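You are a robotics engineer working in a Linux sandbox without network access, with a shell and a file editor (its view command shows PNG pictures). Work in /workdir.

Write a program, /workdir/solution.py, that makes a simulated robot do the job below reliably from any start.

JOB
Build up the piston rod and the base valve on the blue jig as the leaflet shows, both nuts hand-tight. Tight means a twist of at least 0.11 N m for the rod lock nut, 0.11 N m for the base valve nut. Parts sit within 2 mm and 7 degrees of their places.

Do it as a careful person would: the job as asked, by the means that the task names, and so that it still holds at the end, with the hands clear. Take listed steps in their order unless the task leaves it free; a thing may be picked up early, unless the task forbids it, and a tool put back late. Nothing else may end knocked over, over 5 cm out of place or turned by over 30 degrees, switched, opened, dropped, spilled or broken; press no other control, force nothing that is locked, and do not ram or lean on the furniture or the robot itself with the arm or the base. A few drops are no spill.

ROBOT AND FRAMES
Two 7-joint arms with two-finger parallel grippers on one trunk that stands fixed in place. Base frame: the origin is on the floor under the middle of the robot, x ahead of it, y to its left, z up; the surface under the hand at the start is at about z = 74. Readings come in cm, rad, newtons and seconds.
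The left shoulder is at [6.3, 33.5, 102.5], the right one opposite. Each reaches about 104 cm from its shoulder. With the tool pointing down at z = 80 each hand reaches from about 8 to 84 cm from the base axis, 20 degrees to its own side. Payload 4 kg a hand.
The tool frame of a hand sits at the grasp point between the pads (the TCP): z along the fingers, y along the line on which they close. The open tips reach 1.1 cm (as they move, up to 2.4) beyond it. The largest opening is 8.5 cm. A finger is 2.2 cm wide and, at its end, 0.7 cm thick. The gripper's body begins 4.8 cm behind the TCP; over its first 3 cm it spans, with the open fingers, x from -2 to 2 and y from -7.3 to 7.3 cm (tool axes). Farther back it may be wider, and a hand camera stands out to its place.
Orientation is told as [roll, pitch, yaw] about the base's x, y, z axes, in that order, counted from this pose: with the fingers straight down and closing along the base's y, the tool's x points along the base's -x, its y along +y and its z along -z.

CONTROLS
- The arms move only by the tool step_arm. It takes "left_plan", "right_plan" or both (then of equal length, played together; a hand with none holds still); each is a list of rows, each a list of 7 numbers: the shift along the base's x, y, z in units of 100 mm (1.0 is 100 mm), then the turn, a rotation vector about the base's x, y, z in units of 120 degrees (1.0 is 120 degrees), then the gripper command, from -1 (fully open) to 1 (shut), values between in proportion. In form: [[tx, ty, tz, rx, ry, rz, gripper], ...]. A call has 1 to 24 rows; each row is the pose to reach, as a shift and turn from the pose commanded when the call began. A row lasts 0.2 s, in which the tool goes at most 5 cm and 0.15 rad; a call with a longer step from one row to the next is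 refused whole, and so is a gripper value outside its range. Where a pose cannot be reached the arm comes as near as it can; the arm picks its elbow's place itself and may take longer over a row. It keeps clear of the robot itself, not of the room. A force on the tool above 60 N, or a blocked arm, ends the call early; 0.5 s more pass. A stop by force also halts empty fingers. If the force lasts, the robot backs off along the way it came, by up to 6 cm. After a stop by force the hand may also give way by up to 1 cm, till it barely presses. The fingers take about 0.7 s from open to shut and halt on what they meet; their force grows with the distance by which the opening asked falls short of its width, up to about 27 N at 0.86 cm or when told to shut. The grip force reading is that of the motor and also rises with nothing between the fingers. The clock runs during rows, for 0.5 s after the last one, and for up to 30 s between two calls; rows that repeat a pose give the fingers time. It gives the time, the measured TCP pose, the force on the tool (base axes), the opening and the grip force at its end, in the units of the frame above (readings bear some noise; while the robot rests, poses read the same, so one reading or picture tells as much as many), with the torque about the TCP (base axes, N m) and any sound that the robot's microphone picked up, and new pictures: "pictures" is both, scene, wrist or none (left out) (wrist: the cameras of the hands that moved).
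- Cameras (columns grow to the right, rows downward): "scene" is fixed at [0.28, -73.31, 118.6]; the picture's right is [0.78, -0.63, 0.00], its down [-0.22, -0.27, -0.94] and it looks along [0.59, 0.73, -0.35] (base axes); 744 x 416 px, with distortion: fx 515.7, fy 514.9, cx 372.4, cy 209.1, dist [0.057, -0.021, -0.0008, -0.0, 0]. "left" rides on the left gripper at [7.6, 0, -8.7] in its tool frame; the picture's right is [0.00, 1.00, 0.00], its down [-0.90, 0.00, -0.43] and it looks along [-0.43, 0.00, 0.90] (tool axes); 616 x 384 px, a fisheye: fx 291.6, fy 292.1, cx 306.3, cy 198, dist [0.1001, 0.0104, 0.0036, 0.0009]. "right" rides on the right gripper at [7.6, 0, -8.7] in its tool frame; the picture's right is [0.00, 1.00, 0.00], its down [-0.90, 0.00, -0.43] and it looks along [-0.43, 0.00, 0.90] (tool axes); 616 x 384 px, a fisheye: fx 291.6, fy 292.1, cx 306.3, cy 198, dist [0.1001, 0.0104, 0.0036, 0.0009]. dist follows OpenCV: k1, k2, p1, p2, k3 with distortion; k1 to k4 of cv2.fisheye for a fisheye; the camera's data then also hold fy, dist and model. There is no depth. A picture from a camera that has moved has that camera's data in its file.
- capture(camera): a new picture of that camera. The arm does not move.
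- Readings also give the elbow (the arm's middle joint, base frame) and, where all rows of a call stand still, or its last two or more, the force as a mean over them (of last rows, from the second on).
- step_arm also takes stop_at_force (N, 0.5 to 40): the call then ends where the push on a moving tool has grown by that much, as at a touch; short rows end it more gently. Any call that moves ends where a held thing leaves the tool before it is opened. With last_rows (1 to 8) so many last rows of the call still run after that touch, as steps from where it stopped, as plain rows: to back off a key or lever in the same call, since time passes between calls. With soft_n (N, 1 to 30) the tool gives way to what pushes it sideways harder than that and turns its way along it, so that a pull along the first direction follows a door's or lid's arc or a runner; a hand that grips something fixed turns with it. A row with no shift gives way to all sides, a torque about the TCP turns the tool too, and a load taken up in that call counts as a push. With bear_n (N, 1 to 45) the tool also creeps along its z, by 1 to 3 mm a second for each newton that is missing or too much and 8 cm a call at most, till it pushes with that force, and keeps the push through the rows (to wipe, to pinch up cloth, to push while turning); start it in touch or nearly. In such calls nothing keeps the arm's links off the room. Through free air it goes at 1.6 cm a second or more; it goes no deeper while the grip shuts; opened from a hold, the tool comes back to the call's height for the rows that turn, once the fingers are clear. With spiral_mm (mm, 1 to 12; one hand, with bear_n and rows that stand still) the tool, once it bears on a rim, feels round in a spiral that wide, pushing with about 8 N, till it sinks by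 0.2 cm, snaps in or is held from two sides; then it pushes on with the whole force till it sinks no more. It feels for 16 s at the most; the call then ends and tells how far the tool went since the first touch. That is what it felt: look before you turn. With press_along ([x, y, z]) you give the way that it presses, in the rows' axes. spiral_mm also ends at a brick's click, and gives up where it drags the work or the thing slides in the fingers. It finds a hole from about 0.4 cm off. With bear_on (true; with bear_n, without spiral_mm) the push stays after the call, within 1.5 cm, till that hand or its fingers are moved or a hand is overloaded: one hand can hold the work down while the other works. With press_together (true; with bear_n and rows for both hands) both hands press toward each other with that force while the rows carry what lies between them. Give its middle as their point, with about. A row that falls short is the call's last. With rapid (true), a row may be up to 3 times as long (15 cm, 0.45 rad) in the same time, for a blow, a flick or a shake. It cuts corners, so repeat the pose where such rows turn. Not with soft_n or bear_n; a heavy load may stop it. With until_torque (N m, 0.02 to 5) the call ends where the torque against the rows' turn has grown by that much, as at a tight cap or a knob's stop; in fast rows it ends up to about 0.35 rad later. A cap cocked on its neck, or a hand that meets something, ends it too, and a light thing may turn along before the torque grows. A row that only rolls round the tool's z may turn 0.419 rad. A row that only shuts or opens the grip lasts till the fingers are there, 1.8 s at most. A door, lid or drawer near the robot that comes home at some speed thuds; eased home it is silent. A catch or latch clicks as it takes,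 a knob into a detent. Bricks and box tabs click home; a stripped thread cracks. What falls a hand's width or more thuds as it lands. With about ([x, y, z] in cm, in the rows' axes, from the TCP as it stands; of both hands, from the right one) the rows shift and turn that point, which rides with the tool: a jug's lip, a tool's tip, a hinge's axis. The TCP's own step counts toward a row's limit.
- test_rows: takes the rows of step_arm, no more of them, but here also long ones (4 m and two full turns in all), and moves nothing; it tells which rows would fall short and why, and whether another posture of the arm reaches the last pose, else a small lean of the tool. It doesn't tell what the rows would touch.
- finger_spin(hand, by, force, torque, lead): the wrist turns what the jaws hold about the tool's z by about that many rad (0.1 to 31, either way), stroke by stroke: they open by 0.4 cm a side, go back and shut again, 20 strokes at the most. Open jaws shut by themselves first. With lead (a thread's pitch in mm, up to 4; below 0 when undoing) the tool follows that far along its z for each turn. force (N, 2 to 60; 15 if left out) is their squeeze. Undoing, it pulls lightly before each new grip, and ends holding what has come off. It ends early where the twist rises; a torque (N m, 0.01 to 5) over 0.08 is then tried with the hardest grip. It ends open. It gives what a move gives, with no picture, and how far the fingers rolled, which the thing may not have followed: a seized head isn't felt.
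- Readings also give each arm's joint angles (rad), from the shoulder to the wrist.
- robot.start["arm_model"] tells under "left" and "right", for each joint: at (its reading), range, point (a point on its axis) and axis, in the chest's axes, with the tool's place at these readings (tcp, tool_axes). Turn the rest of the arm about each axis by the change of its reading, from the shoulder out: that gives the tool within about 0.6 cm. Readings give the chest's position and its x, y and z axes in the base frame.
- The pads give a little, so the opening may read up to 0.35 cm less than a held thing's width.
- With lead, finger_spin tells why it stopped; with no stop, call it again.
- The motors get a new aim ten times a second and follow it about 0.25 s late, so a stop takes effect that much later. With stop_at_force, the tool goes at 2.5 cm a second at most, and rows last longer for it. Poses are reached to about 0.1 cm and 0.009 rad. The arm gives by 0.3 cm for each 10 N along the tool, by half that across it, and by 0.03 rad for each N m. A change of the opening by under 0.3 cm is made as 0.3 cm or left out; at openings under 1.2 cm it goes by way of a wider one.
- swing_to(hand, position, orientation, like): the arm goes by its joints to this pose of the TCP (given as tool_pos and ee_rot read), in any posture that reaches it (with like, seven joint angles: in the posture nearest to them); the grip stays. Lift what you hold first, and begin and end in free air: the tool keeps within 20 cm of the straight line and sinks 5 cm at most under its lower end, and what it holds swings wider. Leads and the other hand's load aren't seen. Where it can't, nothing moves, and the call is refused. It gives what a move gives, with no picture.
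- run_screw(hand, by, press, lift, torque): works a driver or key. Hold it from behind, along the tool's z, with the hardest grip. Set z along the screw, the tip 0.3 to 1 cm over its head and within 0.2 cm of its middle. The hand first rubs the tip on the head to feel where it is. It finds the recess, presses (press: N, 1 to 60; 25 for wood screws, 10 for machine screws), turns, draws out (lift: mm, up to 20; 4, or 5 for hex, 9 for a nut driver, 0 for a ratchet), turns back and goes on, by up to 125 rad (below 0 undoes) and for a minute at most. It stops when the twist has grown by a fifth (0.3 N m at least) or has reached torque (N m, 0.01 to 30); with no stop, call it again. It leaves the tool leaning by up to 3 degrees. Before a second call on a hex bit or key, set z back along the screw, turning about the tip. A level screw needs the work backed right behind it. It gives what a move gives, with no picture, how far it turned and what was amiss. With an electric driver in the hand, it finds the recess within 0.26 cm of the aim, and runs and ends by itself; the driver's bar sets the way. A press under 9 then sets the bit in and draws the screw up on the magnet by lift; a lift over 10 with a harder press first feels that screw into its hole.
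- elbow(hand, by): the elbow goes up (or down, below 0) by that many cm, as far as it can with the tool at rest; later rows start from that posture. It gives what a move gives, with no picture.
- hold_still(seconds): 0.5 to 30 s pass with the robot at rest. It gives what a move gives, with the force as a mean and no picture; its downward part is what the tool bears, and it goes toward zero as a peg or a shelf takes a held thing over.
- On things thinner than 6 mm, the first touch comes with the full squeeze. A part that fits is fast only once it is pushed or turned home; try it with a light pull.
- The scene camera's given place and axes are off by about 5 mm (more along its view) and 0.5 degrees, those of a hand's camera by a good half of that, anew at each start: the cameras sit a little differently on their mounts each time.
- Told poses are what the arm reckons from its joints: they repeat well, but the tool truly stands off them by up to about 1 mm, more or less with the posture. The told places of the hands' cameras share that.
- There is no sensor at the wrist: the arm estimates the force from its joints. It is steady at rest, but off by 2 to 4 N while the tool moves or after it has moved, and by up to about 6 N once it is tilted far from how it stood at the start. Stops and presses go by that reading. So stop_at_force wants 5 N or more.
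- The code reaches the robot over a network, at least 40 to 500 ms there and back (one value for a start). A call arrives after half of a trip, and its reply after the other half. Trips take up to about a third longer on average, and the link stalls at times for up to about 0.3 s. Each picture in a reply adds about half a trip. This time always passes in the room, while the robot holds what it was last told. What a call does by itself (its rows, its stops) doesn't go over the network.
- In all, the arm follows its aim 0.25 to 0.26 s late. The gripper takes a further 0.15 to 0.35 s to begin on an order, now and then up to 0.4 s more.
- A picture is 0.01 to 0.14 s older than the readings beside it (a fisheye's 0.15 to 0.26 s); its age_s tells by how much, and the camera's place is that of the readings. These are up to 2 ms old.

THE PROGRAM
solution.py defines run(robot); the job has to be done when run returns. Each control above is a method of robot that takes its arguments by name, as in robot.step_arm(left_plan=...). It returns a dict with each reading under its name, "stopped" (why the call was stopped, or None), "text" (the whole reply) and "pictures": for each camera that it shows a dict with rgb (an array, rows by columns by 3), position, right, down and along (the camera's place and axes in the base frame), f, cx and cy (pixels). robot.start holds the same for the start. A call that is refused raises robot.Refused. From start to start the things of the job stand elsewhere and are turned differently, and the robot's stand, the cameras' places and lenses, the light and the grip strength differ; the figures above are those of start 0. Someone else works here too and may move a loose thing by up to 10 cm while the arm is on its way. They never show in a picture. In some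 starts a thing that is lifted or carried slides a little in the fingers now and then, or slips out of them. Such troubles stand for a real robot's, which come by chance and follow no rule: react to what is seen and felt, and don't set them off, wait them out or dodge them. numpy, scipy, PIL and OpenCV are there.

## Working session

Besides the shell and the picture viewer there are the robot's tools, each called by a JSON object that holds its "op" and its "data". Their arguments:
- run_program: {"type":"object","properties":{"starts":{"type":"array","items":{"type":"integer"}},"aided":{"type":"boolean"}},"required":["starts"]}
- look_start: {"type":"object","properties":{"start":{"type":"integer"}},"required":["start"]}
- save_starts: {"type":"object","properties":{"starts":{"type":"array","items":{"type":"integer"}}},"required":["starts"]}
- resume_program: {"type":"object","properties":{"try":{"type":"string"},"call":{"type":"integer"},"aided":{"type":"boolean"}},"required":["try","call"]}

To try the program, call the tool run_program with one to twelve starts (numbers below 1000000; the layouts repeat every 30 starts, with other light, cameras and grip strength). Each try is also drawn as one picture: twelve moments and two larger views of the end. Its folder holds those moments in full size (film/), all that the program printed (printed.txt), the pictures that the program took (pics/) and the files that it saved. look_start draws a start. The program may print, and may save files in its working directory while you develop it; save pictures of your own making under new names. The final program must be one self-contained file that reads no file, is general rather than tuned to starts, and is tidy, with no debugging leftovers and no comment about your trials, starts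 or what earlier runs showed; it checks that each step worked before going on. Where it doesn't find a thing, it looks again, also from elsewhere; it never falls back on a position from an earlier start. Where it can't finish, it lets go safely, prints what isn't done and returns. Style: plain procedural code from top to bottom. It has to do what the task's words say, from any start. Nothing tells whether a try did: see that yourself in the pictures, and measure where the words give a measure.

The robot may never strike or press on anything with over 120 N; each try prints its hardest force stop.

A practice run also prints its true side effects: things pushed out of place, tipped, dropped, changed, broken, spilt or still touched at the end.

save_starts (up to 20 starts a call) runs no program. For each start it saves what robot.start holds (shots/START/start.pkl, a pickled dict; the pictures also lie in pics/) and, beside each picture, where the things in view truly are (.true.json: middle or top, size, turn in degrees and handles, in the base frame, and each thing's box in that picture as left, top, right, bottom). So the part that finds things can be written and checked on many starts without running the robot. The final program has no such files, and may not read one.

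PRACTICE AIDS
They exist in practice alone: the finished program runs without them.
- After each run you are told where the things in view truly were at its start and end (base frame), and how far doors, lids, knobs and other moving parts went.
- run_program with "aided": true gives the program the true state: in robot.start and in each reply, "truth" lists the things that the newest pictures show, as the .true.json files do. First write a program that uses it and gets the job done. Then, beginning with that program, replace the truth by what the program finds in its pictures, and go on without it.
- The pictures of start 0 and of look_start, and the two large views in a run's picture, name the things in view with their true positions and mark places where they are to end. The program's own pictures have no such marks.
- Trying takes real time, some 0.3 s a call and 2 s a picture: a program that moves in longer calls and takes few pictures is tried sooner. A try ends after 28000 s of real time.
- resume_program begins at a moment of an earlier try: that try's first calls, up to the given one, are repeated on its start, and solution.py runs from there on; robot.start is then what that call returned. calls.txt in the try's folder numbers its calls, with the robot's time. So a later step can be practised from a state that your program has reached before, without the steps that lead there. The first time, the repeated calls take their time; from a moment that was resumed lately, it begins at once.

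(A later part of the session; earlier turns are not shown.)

```bash
cd /workdir; ls; ls dev; wc -l dev/p*.py
```

```text
__pycache__
dev
pics
runs
shots
solution.py
start0
an.py
ba.py
bak
bak2
base.py
build.sh
data_run.py
dio.py
e1.py
e10.py
e11.py
e12.py
e13.py
e14.py
e15.py
e16.py
e17.py
e18.py
e19.py
e2.py
e20.py
e21.py
e22.py
e23.py
e24.py
e25.py
e26.py
e27.py
e28.py
e3.py
e30.py
e31.py
e32.py
e33.py
e34.py
e35.py
e36.py
e37.py
e38.py
e39.py
e4.py
e40.py
e5.py
e6.py
e7.py
e8.py
e9.py
ed.py
fing.py
geo.py
ins.py
lay.pkl
lib.py
mont.py
mounts.pkl
old_p2.txt
old_p4.txt
p1_core.py
p2_see.py
p3_plan.py
p4_job.py
stock.pkl
surv.pkl
t1.py
t2.py
t3.py
tail.py
x1.py
x2.py
x3.py
x4.py
x5.py
x6.py
x7.py
x8.py
x_head.py
  298 dev/p1_core.py
  324 dev/p2_see.py
  285 dev/p3_plan.py
  412 dev/p4_job.py
 1319 total
Run 025: cone: upright hand, preset opening 1.95, lower in .05 steps until finger_force>=1.5 (z~.15-.25 over touch) held 4/4 starts for 20 s; force jumps to 18 N (loses it) if shortfall >~.12; t38 wedge held 3/4.
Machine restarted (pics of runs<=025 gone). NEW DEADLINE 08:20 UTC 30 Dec
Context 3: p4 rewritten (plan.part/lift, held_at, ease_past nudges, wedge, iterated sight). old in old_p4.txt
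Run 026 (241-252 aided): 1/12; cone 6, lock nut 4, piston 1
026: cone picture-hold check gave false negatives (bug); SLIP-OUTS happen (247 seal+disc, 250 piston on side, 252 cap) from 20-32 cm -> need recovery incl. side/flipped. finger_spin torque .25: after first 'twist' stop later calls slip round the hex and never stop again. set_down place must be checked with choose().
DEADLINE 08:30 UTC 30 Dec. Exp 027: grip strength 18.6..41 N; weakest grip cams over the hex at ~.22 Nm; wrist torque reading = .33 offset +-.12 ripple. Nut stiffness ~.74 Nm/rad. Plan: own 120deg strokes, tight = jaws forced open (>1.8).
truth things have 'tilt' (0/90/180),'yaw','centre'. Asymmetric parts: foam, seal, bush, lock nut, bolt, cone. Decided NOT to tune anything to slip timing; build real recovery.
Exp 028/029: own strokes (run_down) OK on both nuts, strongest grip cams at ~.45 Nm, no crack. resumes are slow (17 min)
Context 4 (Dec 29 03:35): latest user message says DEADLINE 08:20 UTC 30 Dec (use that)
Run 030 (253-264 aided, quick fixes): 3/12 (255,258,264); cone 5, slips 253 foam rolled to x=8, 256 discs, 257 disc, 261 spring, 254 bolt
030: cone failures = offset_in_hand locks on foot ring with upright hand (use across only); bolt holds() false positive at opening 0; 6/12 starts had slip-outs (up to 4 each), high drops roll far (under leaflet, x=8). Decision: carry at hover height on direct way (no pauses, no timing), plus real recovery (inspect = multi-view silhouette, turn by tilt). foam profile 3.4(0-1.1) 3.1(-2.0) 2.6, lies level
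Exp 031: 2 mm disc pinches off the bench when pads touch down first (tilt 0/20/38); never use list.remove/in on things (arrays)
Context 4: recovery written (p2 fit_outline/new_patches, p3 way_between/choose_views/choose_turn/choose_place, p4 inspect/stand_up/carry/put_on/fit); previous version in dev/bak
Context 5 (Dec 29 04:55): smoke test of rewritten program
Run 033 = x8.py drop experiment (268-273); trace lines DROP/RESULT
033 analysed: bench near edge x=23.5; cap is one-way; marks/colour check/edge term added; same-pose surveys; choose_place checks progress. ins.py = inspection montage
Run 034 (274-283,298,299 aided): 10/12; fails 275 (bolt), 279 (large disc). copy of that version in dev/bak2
```

```bash
cd /workdir/dev; cat p1_core.py
```

```text
"""Builds up the piston rod and the base valve on the blue jig.

Lengths are in cm, angles in degrees. A pose is (x, y, z, azimuth, tilt): the fingers lean
by the tilt from straight down toward the azimuth, with the hand camera on the upper side.
"""
from collections import namedtuple
from itertools import product
from types import SimpleNamespace

import cv2
import numpy as np
from scipy import ndimage, optimize
from scipy.spatial.transform import Rotation

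TABLE = 74.0
HOVER = TABLE + 5.5
TRAVEL = 106.0
CELL = 0.15
WIDE = 8.5
SIDE = {"left": 1, "right": -1}
CAMERA_PLACE = np.array([7.6, 0.0, -8.7])
CAMERA_AXES = np.array([[0, 1, 0], [-0.9026, 0, -0.4305], [-0.4305, 0, 0.9026]])
TOOL_AT_ZERO = np.diag([-1.0, 1.0, -1.0])
GREY = (0.35, 0.1, 0.0)

JIG_SIZE, BOARD_SIZE = (20.0, 9.0), (17.0, 11.0)
JIG_TOP, SCREW_TOP, CLAMP_TOP, SHOULDER = TABLE + 1.2, TABLE + 1.42, TABLE + 4.2, TABLE + 15.6
BOARD_TOP, PEG_SEAT, PEG_TOP = TABLE + 0.8, TABLE + 1.9, TABLE + 3.1
PITCH, NUT_FLATS = 0.125, 1.7
NUDGES = [(0, 0)] + [(0.09, angle) for angle in (0, 180, 90, 270)] + [(0.16, angle) for angle in (45, 225, 135, 315, 0, 180, 90, 270)]

# What the parts go onto: how far along the jig it stands, its top, and the radii of the edges on that top.
POSTS = {"rod": (4.5, TABLE + 20.5, (0.2, 0.5)),
         "nest": (-5.5, TABLE + 4.15, (1.4, 1.75)),
         "bolt": (-5.5, TABLE + 7.65, (0.2, 0.45))}

# The pads take a part where it has this width, this far (lift) above its foot. From afar it is a spot:
# radius, tones of its rim, blueness of its core. From close by its top has the tones of face at the radius ring.
Part = namedtuple("Part", "size height width lift spot ring face")
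PARTS = {
    "foam buffer": Part(3.4, 2.6, 3.4, 0.2, (2.08, 0.50, -0.38, 0.02, -0.40), 1.0, (0.51, -0.41, 0.20)),
    "striker cap": Part(4.4, 1.0, 4.4, 0.15, (2.55, 1.28, 0.10, -0.76, 0.05), 1.4, (1.36, 0.10, -0.84)),
    "rod seal": Part(3.6, 0.9, 3.6, 0.2, (1.88, 0.34, 0.12, -0.70, 0.05), 1.5, (0.35, 0.12, -0.93)),
    "guide bush": Part(4.2, 2.0, 2.8, 0.8, (2.22, 0.34, 0.13, 0.07, -0.02), 1.1, (0.34, 0.13, 0.0)),
    "rebound bumper": Part(2.5, 1.0, 2.5, 0.15, (1.66, 0.87, -0.32, -0.21, -0.13), 0.95, (1.02, -0.54, -0.25)),
    "top-out spring": Part(2.2, 2.6, 2.2, 0.3, (1.47, -0.02, 0.59, -0.65, 0.59), 0.92, (-0.01, 0.68, -0.45)),
    "spring collar": Part(2.8, 0.8, 2.8, 0.15, (1.61, 0.37, 0.07, 0.44, 0.04), 1.0, (0.36, 0.07, 0.43)),
    "stop plate": Part(2.3, 0.5, 2.3, -0.4, (1.25, 0.36, 0.12, -0.05, 0.10), 0.8, (0.35, 0.12, -0.18)),
    "small disc": Part(1.9, 0.2, 1.9, -0.4, (1.05, 0.49, -0.28, -0.20, -0.05), 0.7, (0.56, -0.55, -0.45)),
    "large disc": Part(2.7, 0.2, 2.7, -0.4, (1.5, 0.0, 0.56, -0.25, 0.25), 0.9, (-0.07, 0.64, -0.43)),
    "banded piston": Part(3.2, 1.5, 3.2, 0.15, (1.88, 0.81, -0.26, -0.59, -0.30), 1.35, (0.88, -0.38, -0.61)),
    "spacer sleeve": Part(1.8, 1.0, 1.8, 0.15, (0.98, 0.24, 0.09, -0.88, 0.08), 0.65, (0.33, 0.12, -0.92)),
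    "rod lock nut": Part(1.9, 1.2, 1.7, 0.2, (1.01, 0.29, 0.04, -0.21, 0.27), 0.52, (0.15, 0.46, -0.37)),
    "valve bolt": Part(1.9, 4.1, 0.8, 1.0, (1.05, 0.35, -0.15, -0.18, -0.14), 0.68, (0.40, -0.20, -0.25)),
    "valve body": Part(3.6, 1.1, 3.6, 0.15, (1.89, 0.37, 0.08, -0.21, 0.09), 1.5, (0.36, 0.08, -0.20)),
    "cone spring": Part(2.05, 1.2, 1.95, 0.12, (1.36, 0.56, 0.55, -0.48, 0.31), 0.8, (0.80, 0.80, -0.56)),
    "base valve nut": Part(1.9, 0.85, 1.7, 0.15, (0.98, 0.32, 0.08, -0.07, 0.08), 0.62, (0.34, 0.09, -0.08)),
}

# Parts that have a right way up: how high their widest section is, and their widths just above it and at the top.
ONE_WAY = {"foam buffer": (1.1, 3.1, 2.6), "striker cap": (0.5, 3.9, 3.9), "rod seal": (0.9, 3.6, 3.6),
           "guide bush": (0.6, 2.8, 2.8), "rod lock nut": (0.8, 1.45, 1.45), "valve bolt": (0.7, 0.8, 0.8),
           "cone spring": (0.1, 2.2, 1.6)}

# Rings that show on a part's top alone: their radius, a plain radius beside them, and which tone differs by how much.
MARKS = {"striker cap": (1.9, 1.6, 2, -0.18), "rod seal": (1.1, 1.45, 2, 0.4), "rod lock nut": (0.45, 0.75, 1, 0.6)}

# The leaflet's steps: the part, what it goes onto, and how high over the bench its foot comes to lie.
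STEPS = [("foam buffer", "rod", 4.2), ("striker cap", "rod", 6.8), ("rod seal", "rod", 7.8),
         ("guide bush", "rod", 8.7), ("rebound bumper", "rod", 10.7), ("top-out spring", "rod", 11.7),
         ("spring collar", "rod", 14.25), ("stop plate", "rod", 15.65), ("small disc", "rod", 16.2),
         ("large disc", "rod", 16.4), ("banded piston", "rod", 16.65), ("large disc", "rod", 18.2),
         ("small disc", "rod", 18.45), ("spacer sleeve", "rod", 18.7), ("rod lock nut", "rod", 19.7),
         ("valve bolt", "nest", 3.55), ("valve body", "bolt", 4.35), ("large disc", "bolt", 5.5),
         ("cone spring", "bolt", 5.7), ("base valve nut", "bolt", 6.9)]

now = SimpleNamespace()


# ---------------------------------------------------------------- moving

def heading(angle):
    return np.array([np.cos(np.radians(angle)), np.sin(np.radians(angle))])


def wrap(angle, period=360):
    return (angle + period / 2) % period - period / 2


def tool_axes(azimuth, tilt):
    turn = Rotation.from_euler("ZY", [azimuth, -tilt], degrees=True)
    return turn.as_matrix() @ np.diag([1.0, -1.0, -1.0])


def measured_axes(hand):
    return Rotation.from_euler("xyz", now.reply[hand + "_ee_rot"]).as_matrix() @ TOOL_AT_ZERO


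def pose_of(hand):
    axes = measured_axes(hand)
    azimuth = np.degrees(np.arctan2(axes[0, 1], -axes[1, 1]))
    tilt = np.degrees(np.arctan2(axes[2, 0], -axes[2, 2]))
    return np.array([*now.reply[hand + "_tool_pos"], azimuth, tilt])


def opening(hand):
    return now.reply[hand + "_gripper_width"]


def shifted(pose, dx=0.0, dy=0.0, dz=0.0):
    return np.array(pose, float) + [dx, dy, dz, 0, 0]


def at_height(pose, z):
    return shifted(pose, dz=z - pose[2])


def pose_with(point, place, azimuth, tilt):
    """The pose that puts this point of the tool's frame at this place."""
    return np.array([*(place - tool_axes(azimuth, tilt) @ point), azimuth, tilt])


def line_through(poses, step, turn):
    """Poses at most a step and a turn apart, along straight lines from the first pose through the others."""
    path, pose = [], poses[0]
    for target in poses[1:]:
        way = np.array(target, float) - pose
        way[3] = wrap(way[3])
        count = int(max(1, np.ceil(np.linalg.norm(way[:3]) / step), np.ceil(np.hypot(*way[3:]) / turn)))
        path += [pose + way * (k + 1) / count for k in range(count)]
        pose = path[-1]
    return path


def note(hand, reply, wanted=None):
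    """Keeps a reply, and the pose from which the hand's next rows count: its readings scatter round that pose."""
    now.reply = reply
    place, axes = np.array(reply[hand + "_tool_pos"]), measured_axes(hand)
    if wanted is not None and np.abs(wanted[:3] - place).max() < 0.12:
        turn = Rotation.from_matrix(tool_axes(*wanted[3:]) @ axes.T).as_rotvec()
        place, axes = place + 0.7 * (wanted[:3] - place), Rotation.from_rotvec(0.7 * turn).as_matrix() @ axes
    now.aim[hand] = place, axes


def rows_for(hand, poses):
    place, axes = now.aim[hand]
    rows = []
    for pose in poses:
        turn = Rotation.from_matrix(tool_axes(*pose[3:]) @ axes.T).as_rotvec() / np.radians(120)
        rows.append([float(v) for v in (*(pose[:3] - place) / 10, *turn, now.grip[hand])])
    return rows


def set_width(hand, width):
    now.grip[hand] = float(np.clip(1 - width / 4.27, -1, 1))


def jaws(hand, width, **options):
    set_width(hand, width)
    now.reply = now.robot.step_arm(**{hand + "_plan": [[0, 0, 0, 0, 0, 0, now.grip[hand]]] * 3}, **options)


def move(hand, *targets, step=4.5, turn=7.5, width=None, hold=0, **options):
    """Goes through the poses in straight lines; tells whether the last one was reached."""
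    if width is not None:
        set_width(hand, width)
    path = line_through([pose_of(hand), *targets], step, turn)
    path += path[-1:] * hold
    while path:
        part, path = path[:24], path[24:]
        note(hand, now.robot.step_arm(**{hand + "_plan": rows_for(hand, part)}, **options), part[-1])
        miss = pose_of(hand) - part[-1]
        if now.reply["stopped"] or np.abs(miss[:3]).max() > 0.5 or np.abs(wrap(miss[3:])).max() > 2.5:
            return False
    return True


def lower(hand, pose, step, force):
    """Goes straight down to the pose; tells whether it got there without a touch."""
    over = at_height(pose, pose_of(hand)[2])
    path = line_through([pose_of(hand), over], 3, 5)[:-1] + line_through([over, pose], step, 5)
    for first in range(0, len(path), 24):
        part = path[first:first + 24]
        reply = now.robot.step_arm(**{hand + "_plan": rows_for(hand, part)}, stop_at_force=force)
        note(hand, reply, at_height(pose, reply[hand + "_tool_pos"][2]) if reply["stopped"] else part[-1])
        if reply["stopped"]:
            return False
    return True


def arm_posture(hand, pose):
    """Joint angles with the elbow straight up, the wrist's distance from the shoulder, and the elbow."""
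    side, axes, upper, fore = SIDE[hand], tool_axes(*pose[3:]), 42.1, 31.4
    shoulder = np.array([6.0, 33.0 * side, 102.5])
    wrist = np.array(pose[:3]) - 31.0 * axes[:, 2] - shoulder
    span, plane = np.linalg.norm(wrist), np.arctan2(wrist[1], wrist[0])
    bend = np.arccos(np.clip((span ** 2 - upper ** 2 - fore ** 2) / (2 * upper * fore), -1, 1))
    lean = np.arccos(wrist[2] / span) - np.arctan2(fore * np.sin(bend), upper + fore * np.cos(bend))
    rest = Rotation.from_euler("ZY", [plane, lean + bend]).as_matrix().T @ axes @ np.diag([-1.0, -1.0, 1.0])
    roll, pitch, spin = np.arctan2(rest[1, 2], rest[0, 2]), np.arccos(np.clip(rest[2, 2], -1, 1)), np.arctan2(rest[2, 1], -rest[2, 0])
    if abs(roll) > np.pi / 2:
        roll, pitch, spin = wrap(roll + np.pi, 2 * np.pi), -pitch, wrap(spin + np.pi, 2 * np.pi)
    elbow = shoulder + upper * np.array([np.sin(lean) * np.cos(plane), np.sin(lean) * np.sin(plane), np.cos(lean)])
    return np.array([-side * plane, lean, 0, bend, side * roll, pitch, side * spin]), span, elbow


def swing(hand, pose):
    """Goes by the joints to a pose in free air, ending with the elbow up."""
    orientation = Rotation.from_matrix(tool_axes(*pose[3:]) @ TOOL_AT_ZERO).as_euler("xyz")
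    try:
        note(hand, now.robot.swing_to(hand=hand, position=[float(v) for v in pose[:3]], orientation=orientation.tolist(),
                                      like=arm_posture(hand, pose)[0].tolist()), pose)
    except now.robot.Refused:
        return False
    return np.abs(pose_of(hand)[:3] - pose[:3]).max() < 1


def roll(hand, angle):
    """Turns the hand about its fingers' axis, counterclockwise as seen from above."""
    axis, count = -measured_axes(hand)[:, 2], int(abs(angle) / 20) + 1
    rows = [[0, 0, 0, *(float(v) for v in axis * angle / 120 * (k + 1) / count), now.grip[hand]] for k in range(count)]
    note(hand, now.robot.step_arm(**{hand + "_plan": rows}))


def entry_over(hand, pose):
    """A pose at travel height over this one, drawn toward the shoulder as far as the reach needs."""
    entry = at_height(pose, max(TRAVEL, pose[2]))
    inward = np.array([6, 33 * SIDE[hand]]) + 31 * tool_axes(*pose[3:])[:2, 2] - pose[:2]
    for _ in range(25):
        if arm_posture(hand, entry)[1] < 71:
            break
        entry = shifted(entry, *inward / np.linalg.norm(inward))
    return entry


def rise(hand):
    pose = pose_of(hand)
    if pose[2] < TRAVEL - 1:
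        move(hand, at_height(pose, min(pose[2] + 4, TRAVEL)), entry_over(hand, pose))


def rest_pose(hand):
    return np.array([30, 52 * SIDE[hand], 110, 0, 10.0])


def park(hand):
    if np.linalg.norm(pose_of(hand)[:3] - rest_pose(hand)[:3]) > 3:
        rise(hand)
        if not swing(hand, rest_pose(hand)):
            move(hand, rest_pose(hand))


def travel(hand, pose):
    """Clears the other hand away and goes to a pose at travel height."""
    park("left" if hand == "right" else "right")
    rise(hand)
    if swing(hand, pose) or swing(hand, pose):
        return True
    park(hand)
    return swing(hand, pose) or move(hand, pose)


# ---------------------------------------------------------------- cameras

def mounted(view, mount):
    """The view with its camera placed by the tool's pose and a correction of the mount."""
    axes = CAMERA_AXES @ Rotation.from_rotvec(mount[3:]).as_matrix().T @ view["tool"].T
    return dict(view, axes=axes, place=view["tcp"] + view["tool"] @ (CAMERA_PLACE + mount[:3]))


def tones(rgb):
    """Redness, blueness and lightness of each pixel as logarithms, counted from the green bench's."""
    logs = np.log(cv2.GaussianBlur(rgb.astype(np.float32), (0, 0), 0.6) + 12)
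    tone = np.dstack([logs[..., 0] - logs[..., 1], logs[..., 2] - logs[..., 1], logs[..., 1]])
    bench = (tone[..., 0] < -0.2) & (np.abs(tone[..., 1]) < 0.3) & (tone[..., 2] > 4)
    return tone - (np.median(tone[bench], axis=0) if bench.sum() > 500 else np.float32([-0.4, -0.1, 4.9]))


def look(hand):
    now.reply = now.robot.step_arm(**{hand + "_plan": [[0, 0, 0, 0, 0, 0, now.grip[hand]]]}, pictures="wrist")
    view = dict(now.reply["pictures"][hand], hand=hand, tool=measured_axes(hand), opening=opening(hand),
                tcp=np.array(now.reply[hand + "_tool_pos"]))
    view["tone"] = tones(view["rgb"])
    return mounted(view, now.mount[hand])


def project(view, points):
    local = (np.asarray(points, float) - view["place"]) @ view["axes"].T
    off = np.hypot(local[..., 0], local[..., 1]) + 1e-9
    angle = np.arctan2(off, local[..., 2])
    scale = angle * np.polyval([*view["dist"][3::-1], 1], angle ** 2) / off
    return local[..., :2] * scale[..., None] * [view["f"], view["fy"]] + [view["cx"], view["cy"]]


def camera_over(x, y, z, azimuth, tilt):
    """The pose that puts the hand's camera at this place."""
    return pose_with(CAMERA_PLACE, np.array([x, y, z]), azimuth, tilt)
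```

```bash
cd /workdir/dev; cat p2_see.py
```

```text
# ---------------------------------------------------------------- finding things

def sample(view, points):
    """The tones at these points, and where the picture shows them free of the fingers."""
    pixels = project(view, points).astype(np.float32)
    column, row = pixels[..., 0], pixels[..., 1]
    aside = np.abs(column - view["cx"])
    clear = (row > 3) & (aside < 300) & ((row < 215) | ((row < 330) & (aside < 11 * view["opening"] - 10)))
    return cv2.remap(view["tone"], column, row, cv2.INTER_LINEAR), clear


def level_grid(centre, half, step, z):
    xs, ys = (c + np.arange(-round(h / step), round(h / step) + 1) * step for c, h in zip(centre, half))
    return np.stack(np.meshgrid(xs, ys, [z], indexing="ij"), -1)[:, :, 0]


def fused(views, grid):
    """Tones on the grid as the median of the three steepest views, and where any view shows it."""
    layers, slants = [], []
    for view in views:
        tone, clear = sample(view, grid)
        ray = grid - view["place"]
        layers.append(tone)
        slants.append(np.where(clear, np.hypot(ray[..., 0], ray[..., 1]) / -ray[..., 2], 9))
    order = np.argsort(slants, axis=0)[:3]
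    layers = np.take_along_axis(np.array(layers), order[..., None], 0)
    slants = np.take_along_axis(np.array(slants), order, 0)
    return np.median(np.where(slants[..., None] < 1.1, layers, layers[0]), axis=0), slants[0] < 1.1


def large_patches(mask):
    labels, _ = ndimage.label(mask)
    return (labels > 0) & (np.bincount(labels.ravel())[labels] * CELL ** 2 > 25)


def bare_bench(tone, seen):
    colour = np.hypot(tone[..., 0], tone[..., 1])
    green = ((colour < 0.1) & seen).astype(np.float32)
    light = cv2.GaussianBlur(tone[..., 2] * green, (0, 0), 14) / (cv2.GaussianBlur(green, (0, 0), 14) + 1e-3)
    odd = np.hypot(colour, 0.3 * (tone[..., 2] - light))
    return large_patches((cv2.GaussianBlur(odd, (0, 0), 1) < 0.15) & seen)


def bare_board(tone, seen):
    return large_patches((np.hypot(tone[..., 0] - 0.35, tone[..., 1] - 0.09) < 0.15) & (tone[..., 2] > 0.15) & seen)


def on_plate(plate, along, across):
    middle, angle = plate
    return middle + along * heading(angle) + across * heading(angle + 90)


def beyond(points, plate, size):
    """How far the points lie outside the edge of a plate, given as its middle and heading."""
    offset = points[..., :2] - plate[0]
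    return np.maximum(np.abs(offset @ heading(plate[1])) - size[0] / 2, np.abs(offset @ heading(plate[1] + 90)) - size[1] / 2)


def find_plate(mask, grid, size):
    """Middle and heading of the rectangle of this size that the mask fills best, or None."""
    around, coarse = level_grid((0, 0), (12.6, 12.6), 2 * CELL, 0), mask[::2, ::2].astype(np.float32)
    best, plate = 0.55, None
    for angle in range(0, 180, 2):
        edge = beyond(around, ((0, 0), angle), size)
        inner, outer = (edge < 0) & (edge > -1.5), (edge > 0) & (edge < 1.5)
        fill = cv2.filter2D(coarse, -1, inner / inner.sum() - outer / outer.sum())
        if fill.max() > best:
            best, plate = fill.max(), (grid[::2, ::2, :2].reshape(-1, 2)[fill.argmax()], angle)
    return plate


def find_jig(tone, grid):
    """The blue plate, heading from the nest toward the rod's clamp, or None."""
    blue = (tone[..., 1] > 0.5) & (tone[..., 0] < 0.2)
    jig = find_plate(blue, grid, JIG_SIZE)
    if jig is None:
        return None
    ends = [beyond(grid, (on_plate(jig, along, 0), jig[1]), (4.5, 4.5)) < 0 for along in (4.5, -4.5)]
    return jig[0], jig[1] + (0 if tone[..., 2][ends[0]].mean() > tone[..., 2][ends[1]].mean() else 180)


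def find_leaflet(bench, grid):
    """The x of the leaflet's foot and the y of its two ends, or None."""
    rows, columns = np.flatnonzero(bench.sum(axis=1) > 60), np.flatnonzero(bench.sum(axis=0) > 60)
    inner = np.s_[rows[0] + 15:rows[-1] - 15, columns[0] + 15:columns[-1] - 15]
    labels, count = ndimage.label(ndimage.binary_opening(~bench[inner], np.ones((3, 3)), iterations=18))
    best = None
    for label in np.unique(labels[-20:]):
        points = grid[inner][labels == label]
        if label and (best is None or len(points) > len(best)):
            best = points
    if best is None:
        return None
    foot = best[best[:, 0] < best[:, 0].min() + 2.5]
    return best[:, 0].min(), foot[:, 1].min(), foot[:, 1].max()


def pegs():
    return [on_plate(now.board, along, across) for along in (-5.6, 0, 5.6) for across in (-2.8, 2.8)]


def ground(points):
    """The height of the jig's plate, the disc board or the bench under these points."""
    on_jig, on_board = beyond(points, now.jig, JIG_SIZE) < -0.25, beyond(points, now.board, BOARD_SIZE) < -0.25
    return np.where(on_jig, JIG_TOP, np.where(on_board, BOARD_TOP, TABLE))


def small_things(tone, seen, bench, grid):
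    """Spots that have the size of a part: each one's place, and its looks (radius, rim tones, core blueness)."""
    ground = bench | (beyond(grid, now.jig, JIG_SIZE) < 0.3) | (beyond(grid, now.board, BOARD_SIZE) < 0.3)
    depth = cv2.GaussianBlur(ndimage.distance_transform_edt(~ground) * CELL, (0, 0), 1)
    peaks = (depth == ndimage.maximum_filter(depth, 19)) & (depth > 0.5) & (depth < 2.7)
    spots = []
    for i, j in np.argwhere(peaks):
        near = np.s_[max(i - 25, 0):i + 26, max(j - 25, 0):j + 26]
        places, radius = grid[near][..., :2], depth[i, j] + 0.1
        away = np.linalg.norm(places - grid[i, j, :2], axis=-1)
        if not seen[near][away < radius + 0.3].all() or ground[near][np.abs(away - radius - 0.7) < 0.15].mean() < 0.6:
            continue
        body = ~ground[near] & (away < radius + 0.4)
        xy, radius = places[body].mean(axis=0), np.sqrt(body.sum() / np.pi) * CELL
        away = np.linalg.norm(places - xy, axis=-1)
        rim = np.median(tone[near][(away > 0.45 * radius) & (away < 0.8 * radius)], axis=0)
        if all(np.linalg.norm(xy - other) > 1.4 for other, _ in spots):
            spots.append((xy, np.r_[radius, rim, tone[near][away < 0.4, 1].mean()]))
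    return spots


def new_patches(tone, seen, bench, grid):
    """Place and tones of each patch of a part's size on the bench that was not there at first, and is no stack on a post."""
    top = cv2.fillConvexPoly(np.zeros(bench.shape, np.uint8), cv2.convexHull(np.argwhere(bench)[:, ::-1].astype(np.int32)), 1)
    new = (np.linalg.norm((tone - now.first_map) * [1, 1, 0.4], axis=-1) > 0.14) & seen & ~bench & ~bare_board(tone, seen)
    new &= (top > 0) & (ndimage.distance_transform_edt(~bench) * CELL < 6)
    for along, _, _ in POSTS.values():
        new &= np.linalg.norm(grid[..., :2] - on_plate(now.jig, along, 0), axis=-1) > 2.4
    labels, _ = ndimage.label(ndimage.binary_opening(new, np.ones((3, 3))))
    areas = np.bincount(labels.ravel()) * CELL ** 2
    patches = [labels == label for label in np.flatnonzero((areas > 0.35) & (areas < 25))]
    return [(grid[patch][:, :2].mean(axis=0), np.median(tone[patch], axis=0)) for patch in patches]


def rings(view, centres, radii):
    """Tones on level circles round each centre, as centre x radius x direction x tone."""
    angles = np.arange(0, 360, 7.5)
    offsets = np.r_[heading(angles), [0 * angles]].T * np.asarray(radii)[:, None, None]
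    pixels = project(view, np.reshape(centres, (-1, 1, 3)) + offsets.reshape(-1, 3)).astype(np.float32)
    tone = cv2.remap(view["tone"], pixels[..., 0], pixels[..., 1], cv2.INTER_LINEAR)
    return tone.reshape(-1, len(radii), len(angles), 3)


def round_centre(view, guess, inner, outer, reach):
    """The point near the guess, at its height, round which edges between these radii run most evenly."""
    centre, radii = np.array(guess, float), np.arange(inner - 0.06, outer + 0.12, 0.06)
    for half, step in ((reach, 0.12), (0.12, 0.04), (0.04, 0.01)):
        centres = level_grid(centre[:2], (half, half), step, centre[2]).reshape(-1, 3)
        tone = rings(view, centres, radii) * [1, 1, 0.6]
        edges = tone[:, 2:] - tone[:, :-2]
        edges /= np.sqrt(1 + (edges ** 2).sum(axis=-1, keepdims=True) / 0.3 ** 2)
        centre = centres[(edges.mean(axis=2) ** 2).sum(axis=(1, 2)).argmax()]
    return centre


def screw_pixel(view, guess):
    """Where the picture shows the jig's screw that is near this point, or None."""
    centre = np.array(guess)
    for _ in range(5):
        grid = level_grid(centre[:2], (0.92, 0.92), 0.04, centre[2])
        tone, clear = sample(view, grid)
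        away, blue = np.linalg.norm(grid - centre, axis=-1), tone[..., 1] - tone[..., 0]
        plate, head = np.percentile(blue[away < 0.8], 75), np.percentile(blue[away < 0.6], 10)
        weight = np.clip(2 * (plate - blue) / (plate - head + 1e-3) - 0.5, 0, 1) * (away < 0.68)
        if not clear.all() or plate - head < 0.35 or not weight.any():
            return None
        centre = np.tensordot(weight, grid) / weight.sum()
    alone = np.percentile(blue[np.abs(away - 0.7) < 0.05], 5) > 0.6 * plate + 0.4 * head
    return project(view, centre) if alone and 0.35 < weight.sum() * 0.04 ** 2 < 1.0 else None


def screws_of(jig):
    return np.array([[*on_plate(jig, along, across), SCREW_TOP] for along in (-8.8, 8.8) for across in (-3.3, 3.3)])


def fit_mount(views):
    """The camera's mount and the jig's place that best explain where the views show its screws, or None."""
    def misses(values):
        screws = screws_of((values[6:8], values[8]))
        pixels = [project(mounted(view, values[:6]), screws[k]) - pixel for view, k, pixel in sightings]
        return np.r_[np.ravel(pixels), values[:3], values[3:6] * 50]

    values = np.r_[np.zeros(6), now.jig[0], now.jig[1]]
    for _ in range(3):
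        sightings = [(view, k, screw_pixel(mounted(view, values[:6]), screw))
                     for view in views for k, screw in enumerate(screws_of((values[6:8], values[8])))]
        sightings = [sighting for sighting in sightings if sighting[2] is not None]
        if len(sightings) < 4:
            return None
        fit = optimize.least_squares(misses, values, x_scale="jac", loss="soft_l1", f_scale=0.5)
        values = fit.x
    good = len(sightings) >= 10 and np.median(np.abs(fit.fun)) < 0.5
    return (values[:6], (values[6:8], values[8])) if good else None


def corner_heading(view, centre, radius):
    """Where a corner of the hexagon round this centre points."""
    tone = rings(view, centre, [radius - 0.06, radius, radius + 0.06, radius + 0.4])[0] * [1, 1, 0.4]
    inside = np.linalg.norm(tone[:3] - np.median(tone[3], axis=0), axis=-1).mean(axis=0)
    return np.degrees(np.angle(inside @ np.exp(6j * np.radians(np.arange(0, 360, 7.5))))) / 6


def part_centre(view, name, xy, foot, reach):
    part = PARTS[name]
    radii = POSTS["bolt"][2] if name == "valve bolt" else (0.35, part.size / 2 + 0.15)
    return round_centre(view, [*xy, foot + part.height], *radii, reach)[:2]


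def face_share(view, name, xy, foot, glare=0.0):
    """How much of the way round this place the picture shows the top of this part, whitened by up to so much glare."""
    part = PARTS[name]
    tone = rings(view, [*xy, foot + (0.7 if name == "valve bolt" else part.height)], [part.ring])[0, 0]
    red, blue, light = np.subtract(part.face, GREY)
    logs = np.log(np.exp([light + red, light + blue, light]) + np.linspace(0, glare, 15)[:, None])
    faces = np.c_[logs[:, :2] - logs[:, 2:], logs[:, 2]] + GREY
    return (np.linalg.norm((tone[:, None] - faces) * [1, 1, 0.4], axis=-1).min(axis=1) < 0.25).mean()


# ---------------------------------------------------------------- telling how a part lies

def sections(name):
    part = PARTS[name]
    return ONE_WAY.get(name, (part.height, part.size, part.size))


def circle(width, height, toward, lean):
    """Points round a part's axis, which leans from upright toward a heading."""
    side, ahead, (cos, sin) = np.r_[heading(toward + 90), 0], np.r_[heading(toward), 0], heading(lean)
    up = np.array([0, 0, 1])
    return heading(np.arange(0, 360, 15)).T * width / 2 @ [cos * ahead - sin * up, side] + height * (sin * ahead + cos * up)


def leaning(toward, lean):
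    """The same lie, told with a lean between 0 and 180."""
    return wrap(toward + 180 * (wrap(lean) < 0)), abs(wrap(lean))


def rims(name, toward, lean):
    """Four circles that outline a part, counted from the middle of its widest section."""
    part, (base, neck, top) = PARTS[name], sections(name)
    outline = (part.size, 0), (part.size, base), (neck, base), (top, part.height)
    return np.array([circle(width, height - base / 2, toward, lean) for width, height in outline])


def resting(outline, xy):
    """Where the middle of the widest section is when a part with this outline rests at this place."""
    return np.array([*xy, (ground(outline + [*xy, 0]) - outline[..., 2]).max()])


def standing_out(view, grid, name):
    """How clearly each point of the grid may belong to this part rather than to the ground, and where edges run."""
    (tone, clear), blue = sample(view, grid), PARTS[name].spot[1] < 0.1
    odd = tone @ np.float32([-0.3, 0.7, 0] if blue else [1, -0.3, 0]) - 0.2 * np.minimum(tone[..., 2], 0)
    edge = beyond(grid, now.jig, JIG_SIZE) if blue else beyond(grid, now.board, BOARD_SIZE)
    plate = (edge < -0.3) & (odd > 0.2)
    if plate.sum() > 300:
        unlike = np.linalg.norm((tone - np.median(tone[plate], axis=0)) * [1, 1, 0.4], axis=-1)
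        odd = np.where(edge < 0.6, np.minimum(odd, unlike), odd)
    odd = cv2.morphologyEx((np.clip(odd / 0.12 - 0.7, 0, 1) * clear).astype(np.float32), cv2.MORPH_OPEN, np.ones((3, 3)))
    solid = ndimage.binary_fill_holes(ndimage.binary_closing(odd > 0.5, iterations=2))
    slope = np.linalg.norm(np.array(np.gradient(tone * [1, 1, 0.6], axis=(0, 1))), axis=(0, 3))
    return np.maximum(odd, ndimage.binary_erosion(solid)).astype(np.float32), np.tanh(slope / 0.08) * clear


def silhouette(view, grid, points):
    """The cells of the grid that the view shows covered by a part with these rims."""
    ray = points - view["place"]
    flat = view["place"] + ray * (grid[0, 0, 2] - view["place"][2]) / ray[..., 2:]
    cells = ((flat - grid[0, 0])[..., 1::-1] / (grid[1, 0, 0] - grid[0, 0, 0]) * 16).astype(np.int32)
    shape = np.zeros(grid.shape[:2], np.uint8)
    for pair in (cells[:2], cells[2:]):
        cv2.fillConvexPoly(shape, cv2.convexHull(pair.reshape(-1, 2)), 1, shift=4)
    return shape


def outline_match(shape, mask, edges):
    """How well a view shows something inside the shape, nothing just outside, and an edge between; up to 1."""
    band = cv2.getStructuringElement(cv2.MORPH_ELLIPSE, (7, 7))
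    inside, inner, outer = (cv2.mean(mask, area)[0] for area in (shape, shape - cv2.erode(shape, band), cv2.dilate(shape, band) - shape))
    return (0.3 * inside + 0.7 * inner - outer + cv2.mean(edges, shape - cv2.erode(shape, band[2:5, 2:5]))[0]) / 2


def shows_mark(views, name, xy):
    """Whether a part that lies flat shows the ring of its top."""
    (ring, plain, channel, contrast), foot = MARKS[name], float(ground(xy))
    centres = [[*part_centre(view, name, xy, foot, 0.36), foot + PARTS[name].height] for view in views]
    tone = np.mean([rings(view, centre, (ring, plain))[0, ..., channel] for view, centre in zip(views, centres)], axis=(0, 2))
    return (tone[0] - tone[1]) / contrast > 0.45


def fit_outline(views, name, guess):
    """Where the part lies near this place, toward what heading and by how much it leans; None if it is not there."""
    def shapes(values):
        outline = rims(name, *values[2:] * 40)
        outline += resting(outline, values[:2])
        return [silhouette(view, grid, outline) for view in views]

    def mismatch(values):
        return -np.mean([outline_match(shape, *mask) for shape, mask in zip(shapes(values), masks)])

    def improved(values, step, tries):
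        simplex = values + np.vstack([np.zeros(4), step * np.eye(4)])
        return optimize.minimize(mismatch, values, method="Nelder-Mead", options=dict(initial_simplex=simplex, maxfev=tries))

    grid = level_grid(guess, (6, 6), 0.07, float(ground(guess)) + 0.5)
    masks = [standing_out(view, grid, name) for view in views]
    away = np.linalg.norm(grid[..., :2] - guess, axis=-1)
    filled = cv2.GaussianBlur(np.mean(masks, axis=0)[0], (0, 0), PARTS[name].size / 0.25) * np.exp(-(away / 5) ** 2)
    xy = grid.reshape(-1, 3)[filled.argmax(), :2]
    lies = [(0, 0), (0, 180)] + [(toward, lean) for lean in (45, 100) for toward in range(0, 360, 45 if lean > 90 else 90)]
    fits = sorted((improved(np.r_[xy, np.divide(lie, 40)], 0.4, 70) for lie in lies), key=lambda fit: fit.fun)
    best = min((improved(fit.x, 0.2, 160) for fit in fits[:4]), key=lambda fit: fit.fun)
    tone = np.median(np.vstack([sample(view, grid)[0][shape > 0] for view, shape in zip(views, shapes(best.x))]), axis=0)
    if best.fun > -0.43 or not np.linalg.norm((tone - PARTS[name].spot[1:4]) * [1, 1, 0.5]) < 0.36:
        return None
    return best.x[:2], *leaning(*best.x[2:] * 40)
```

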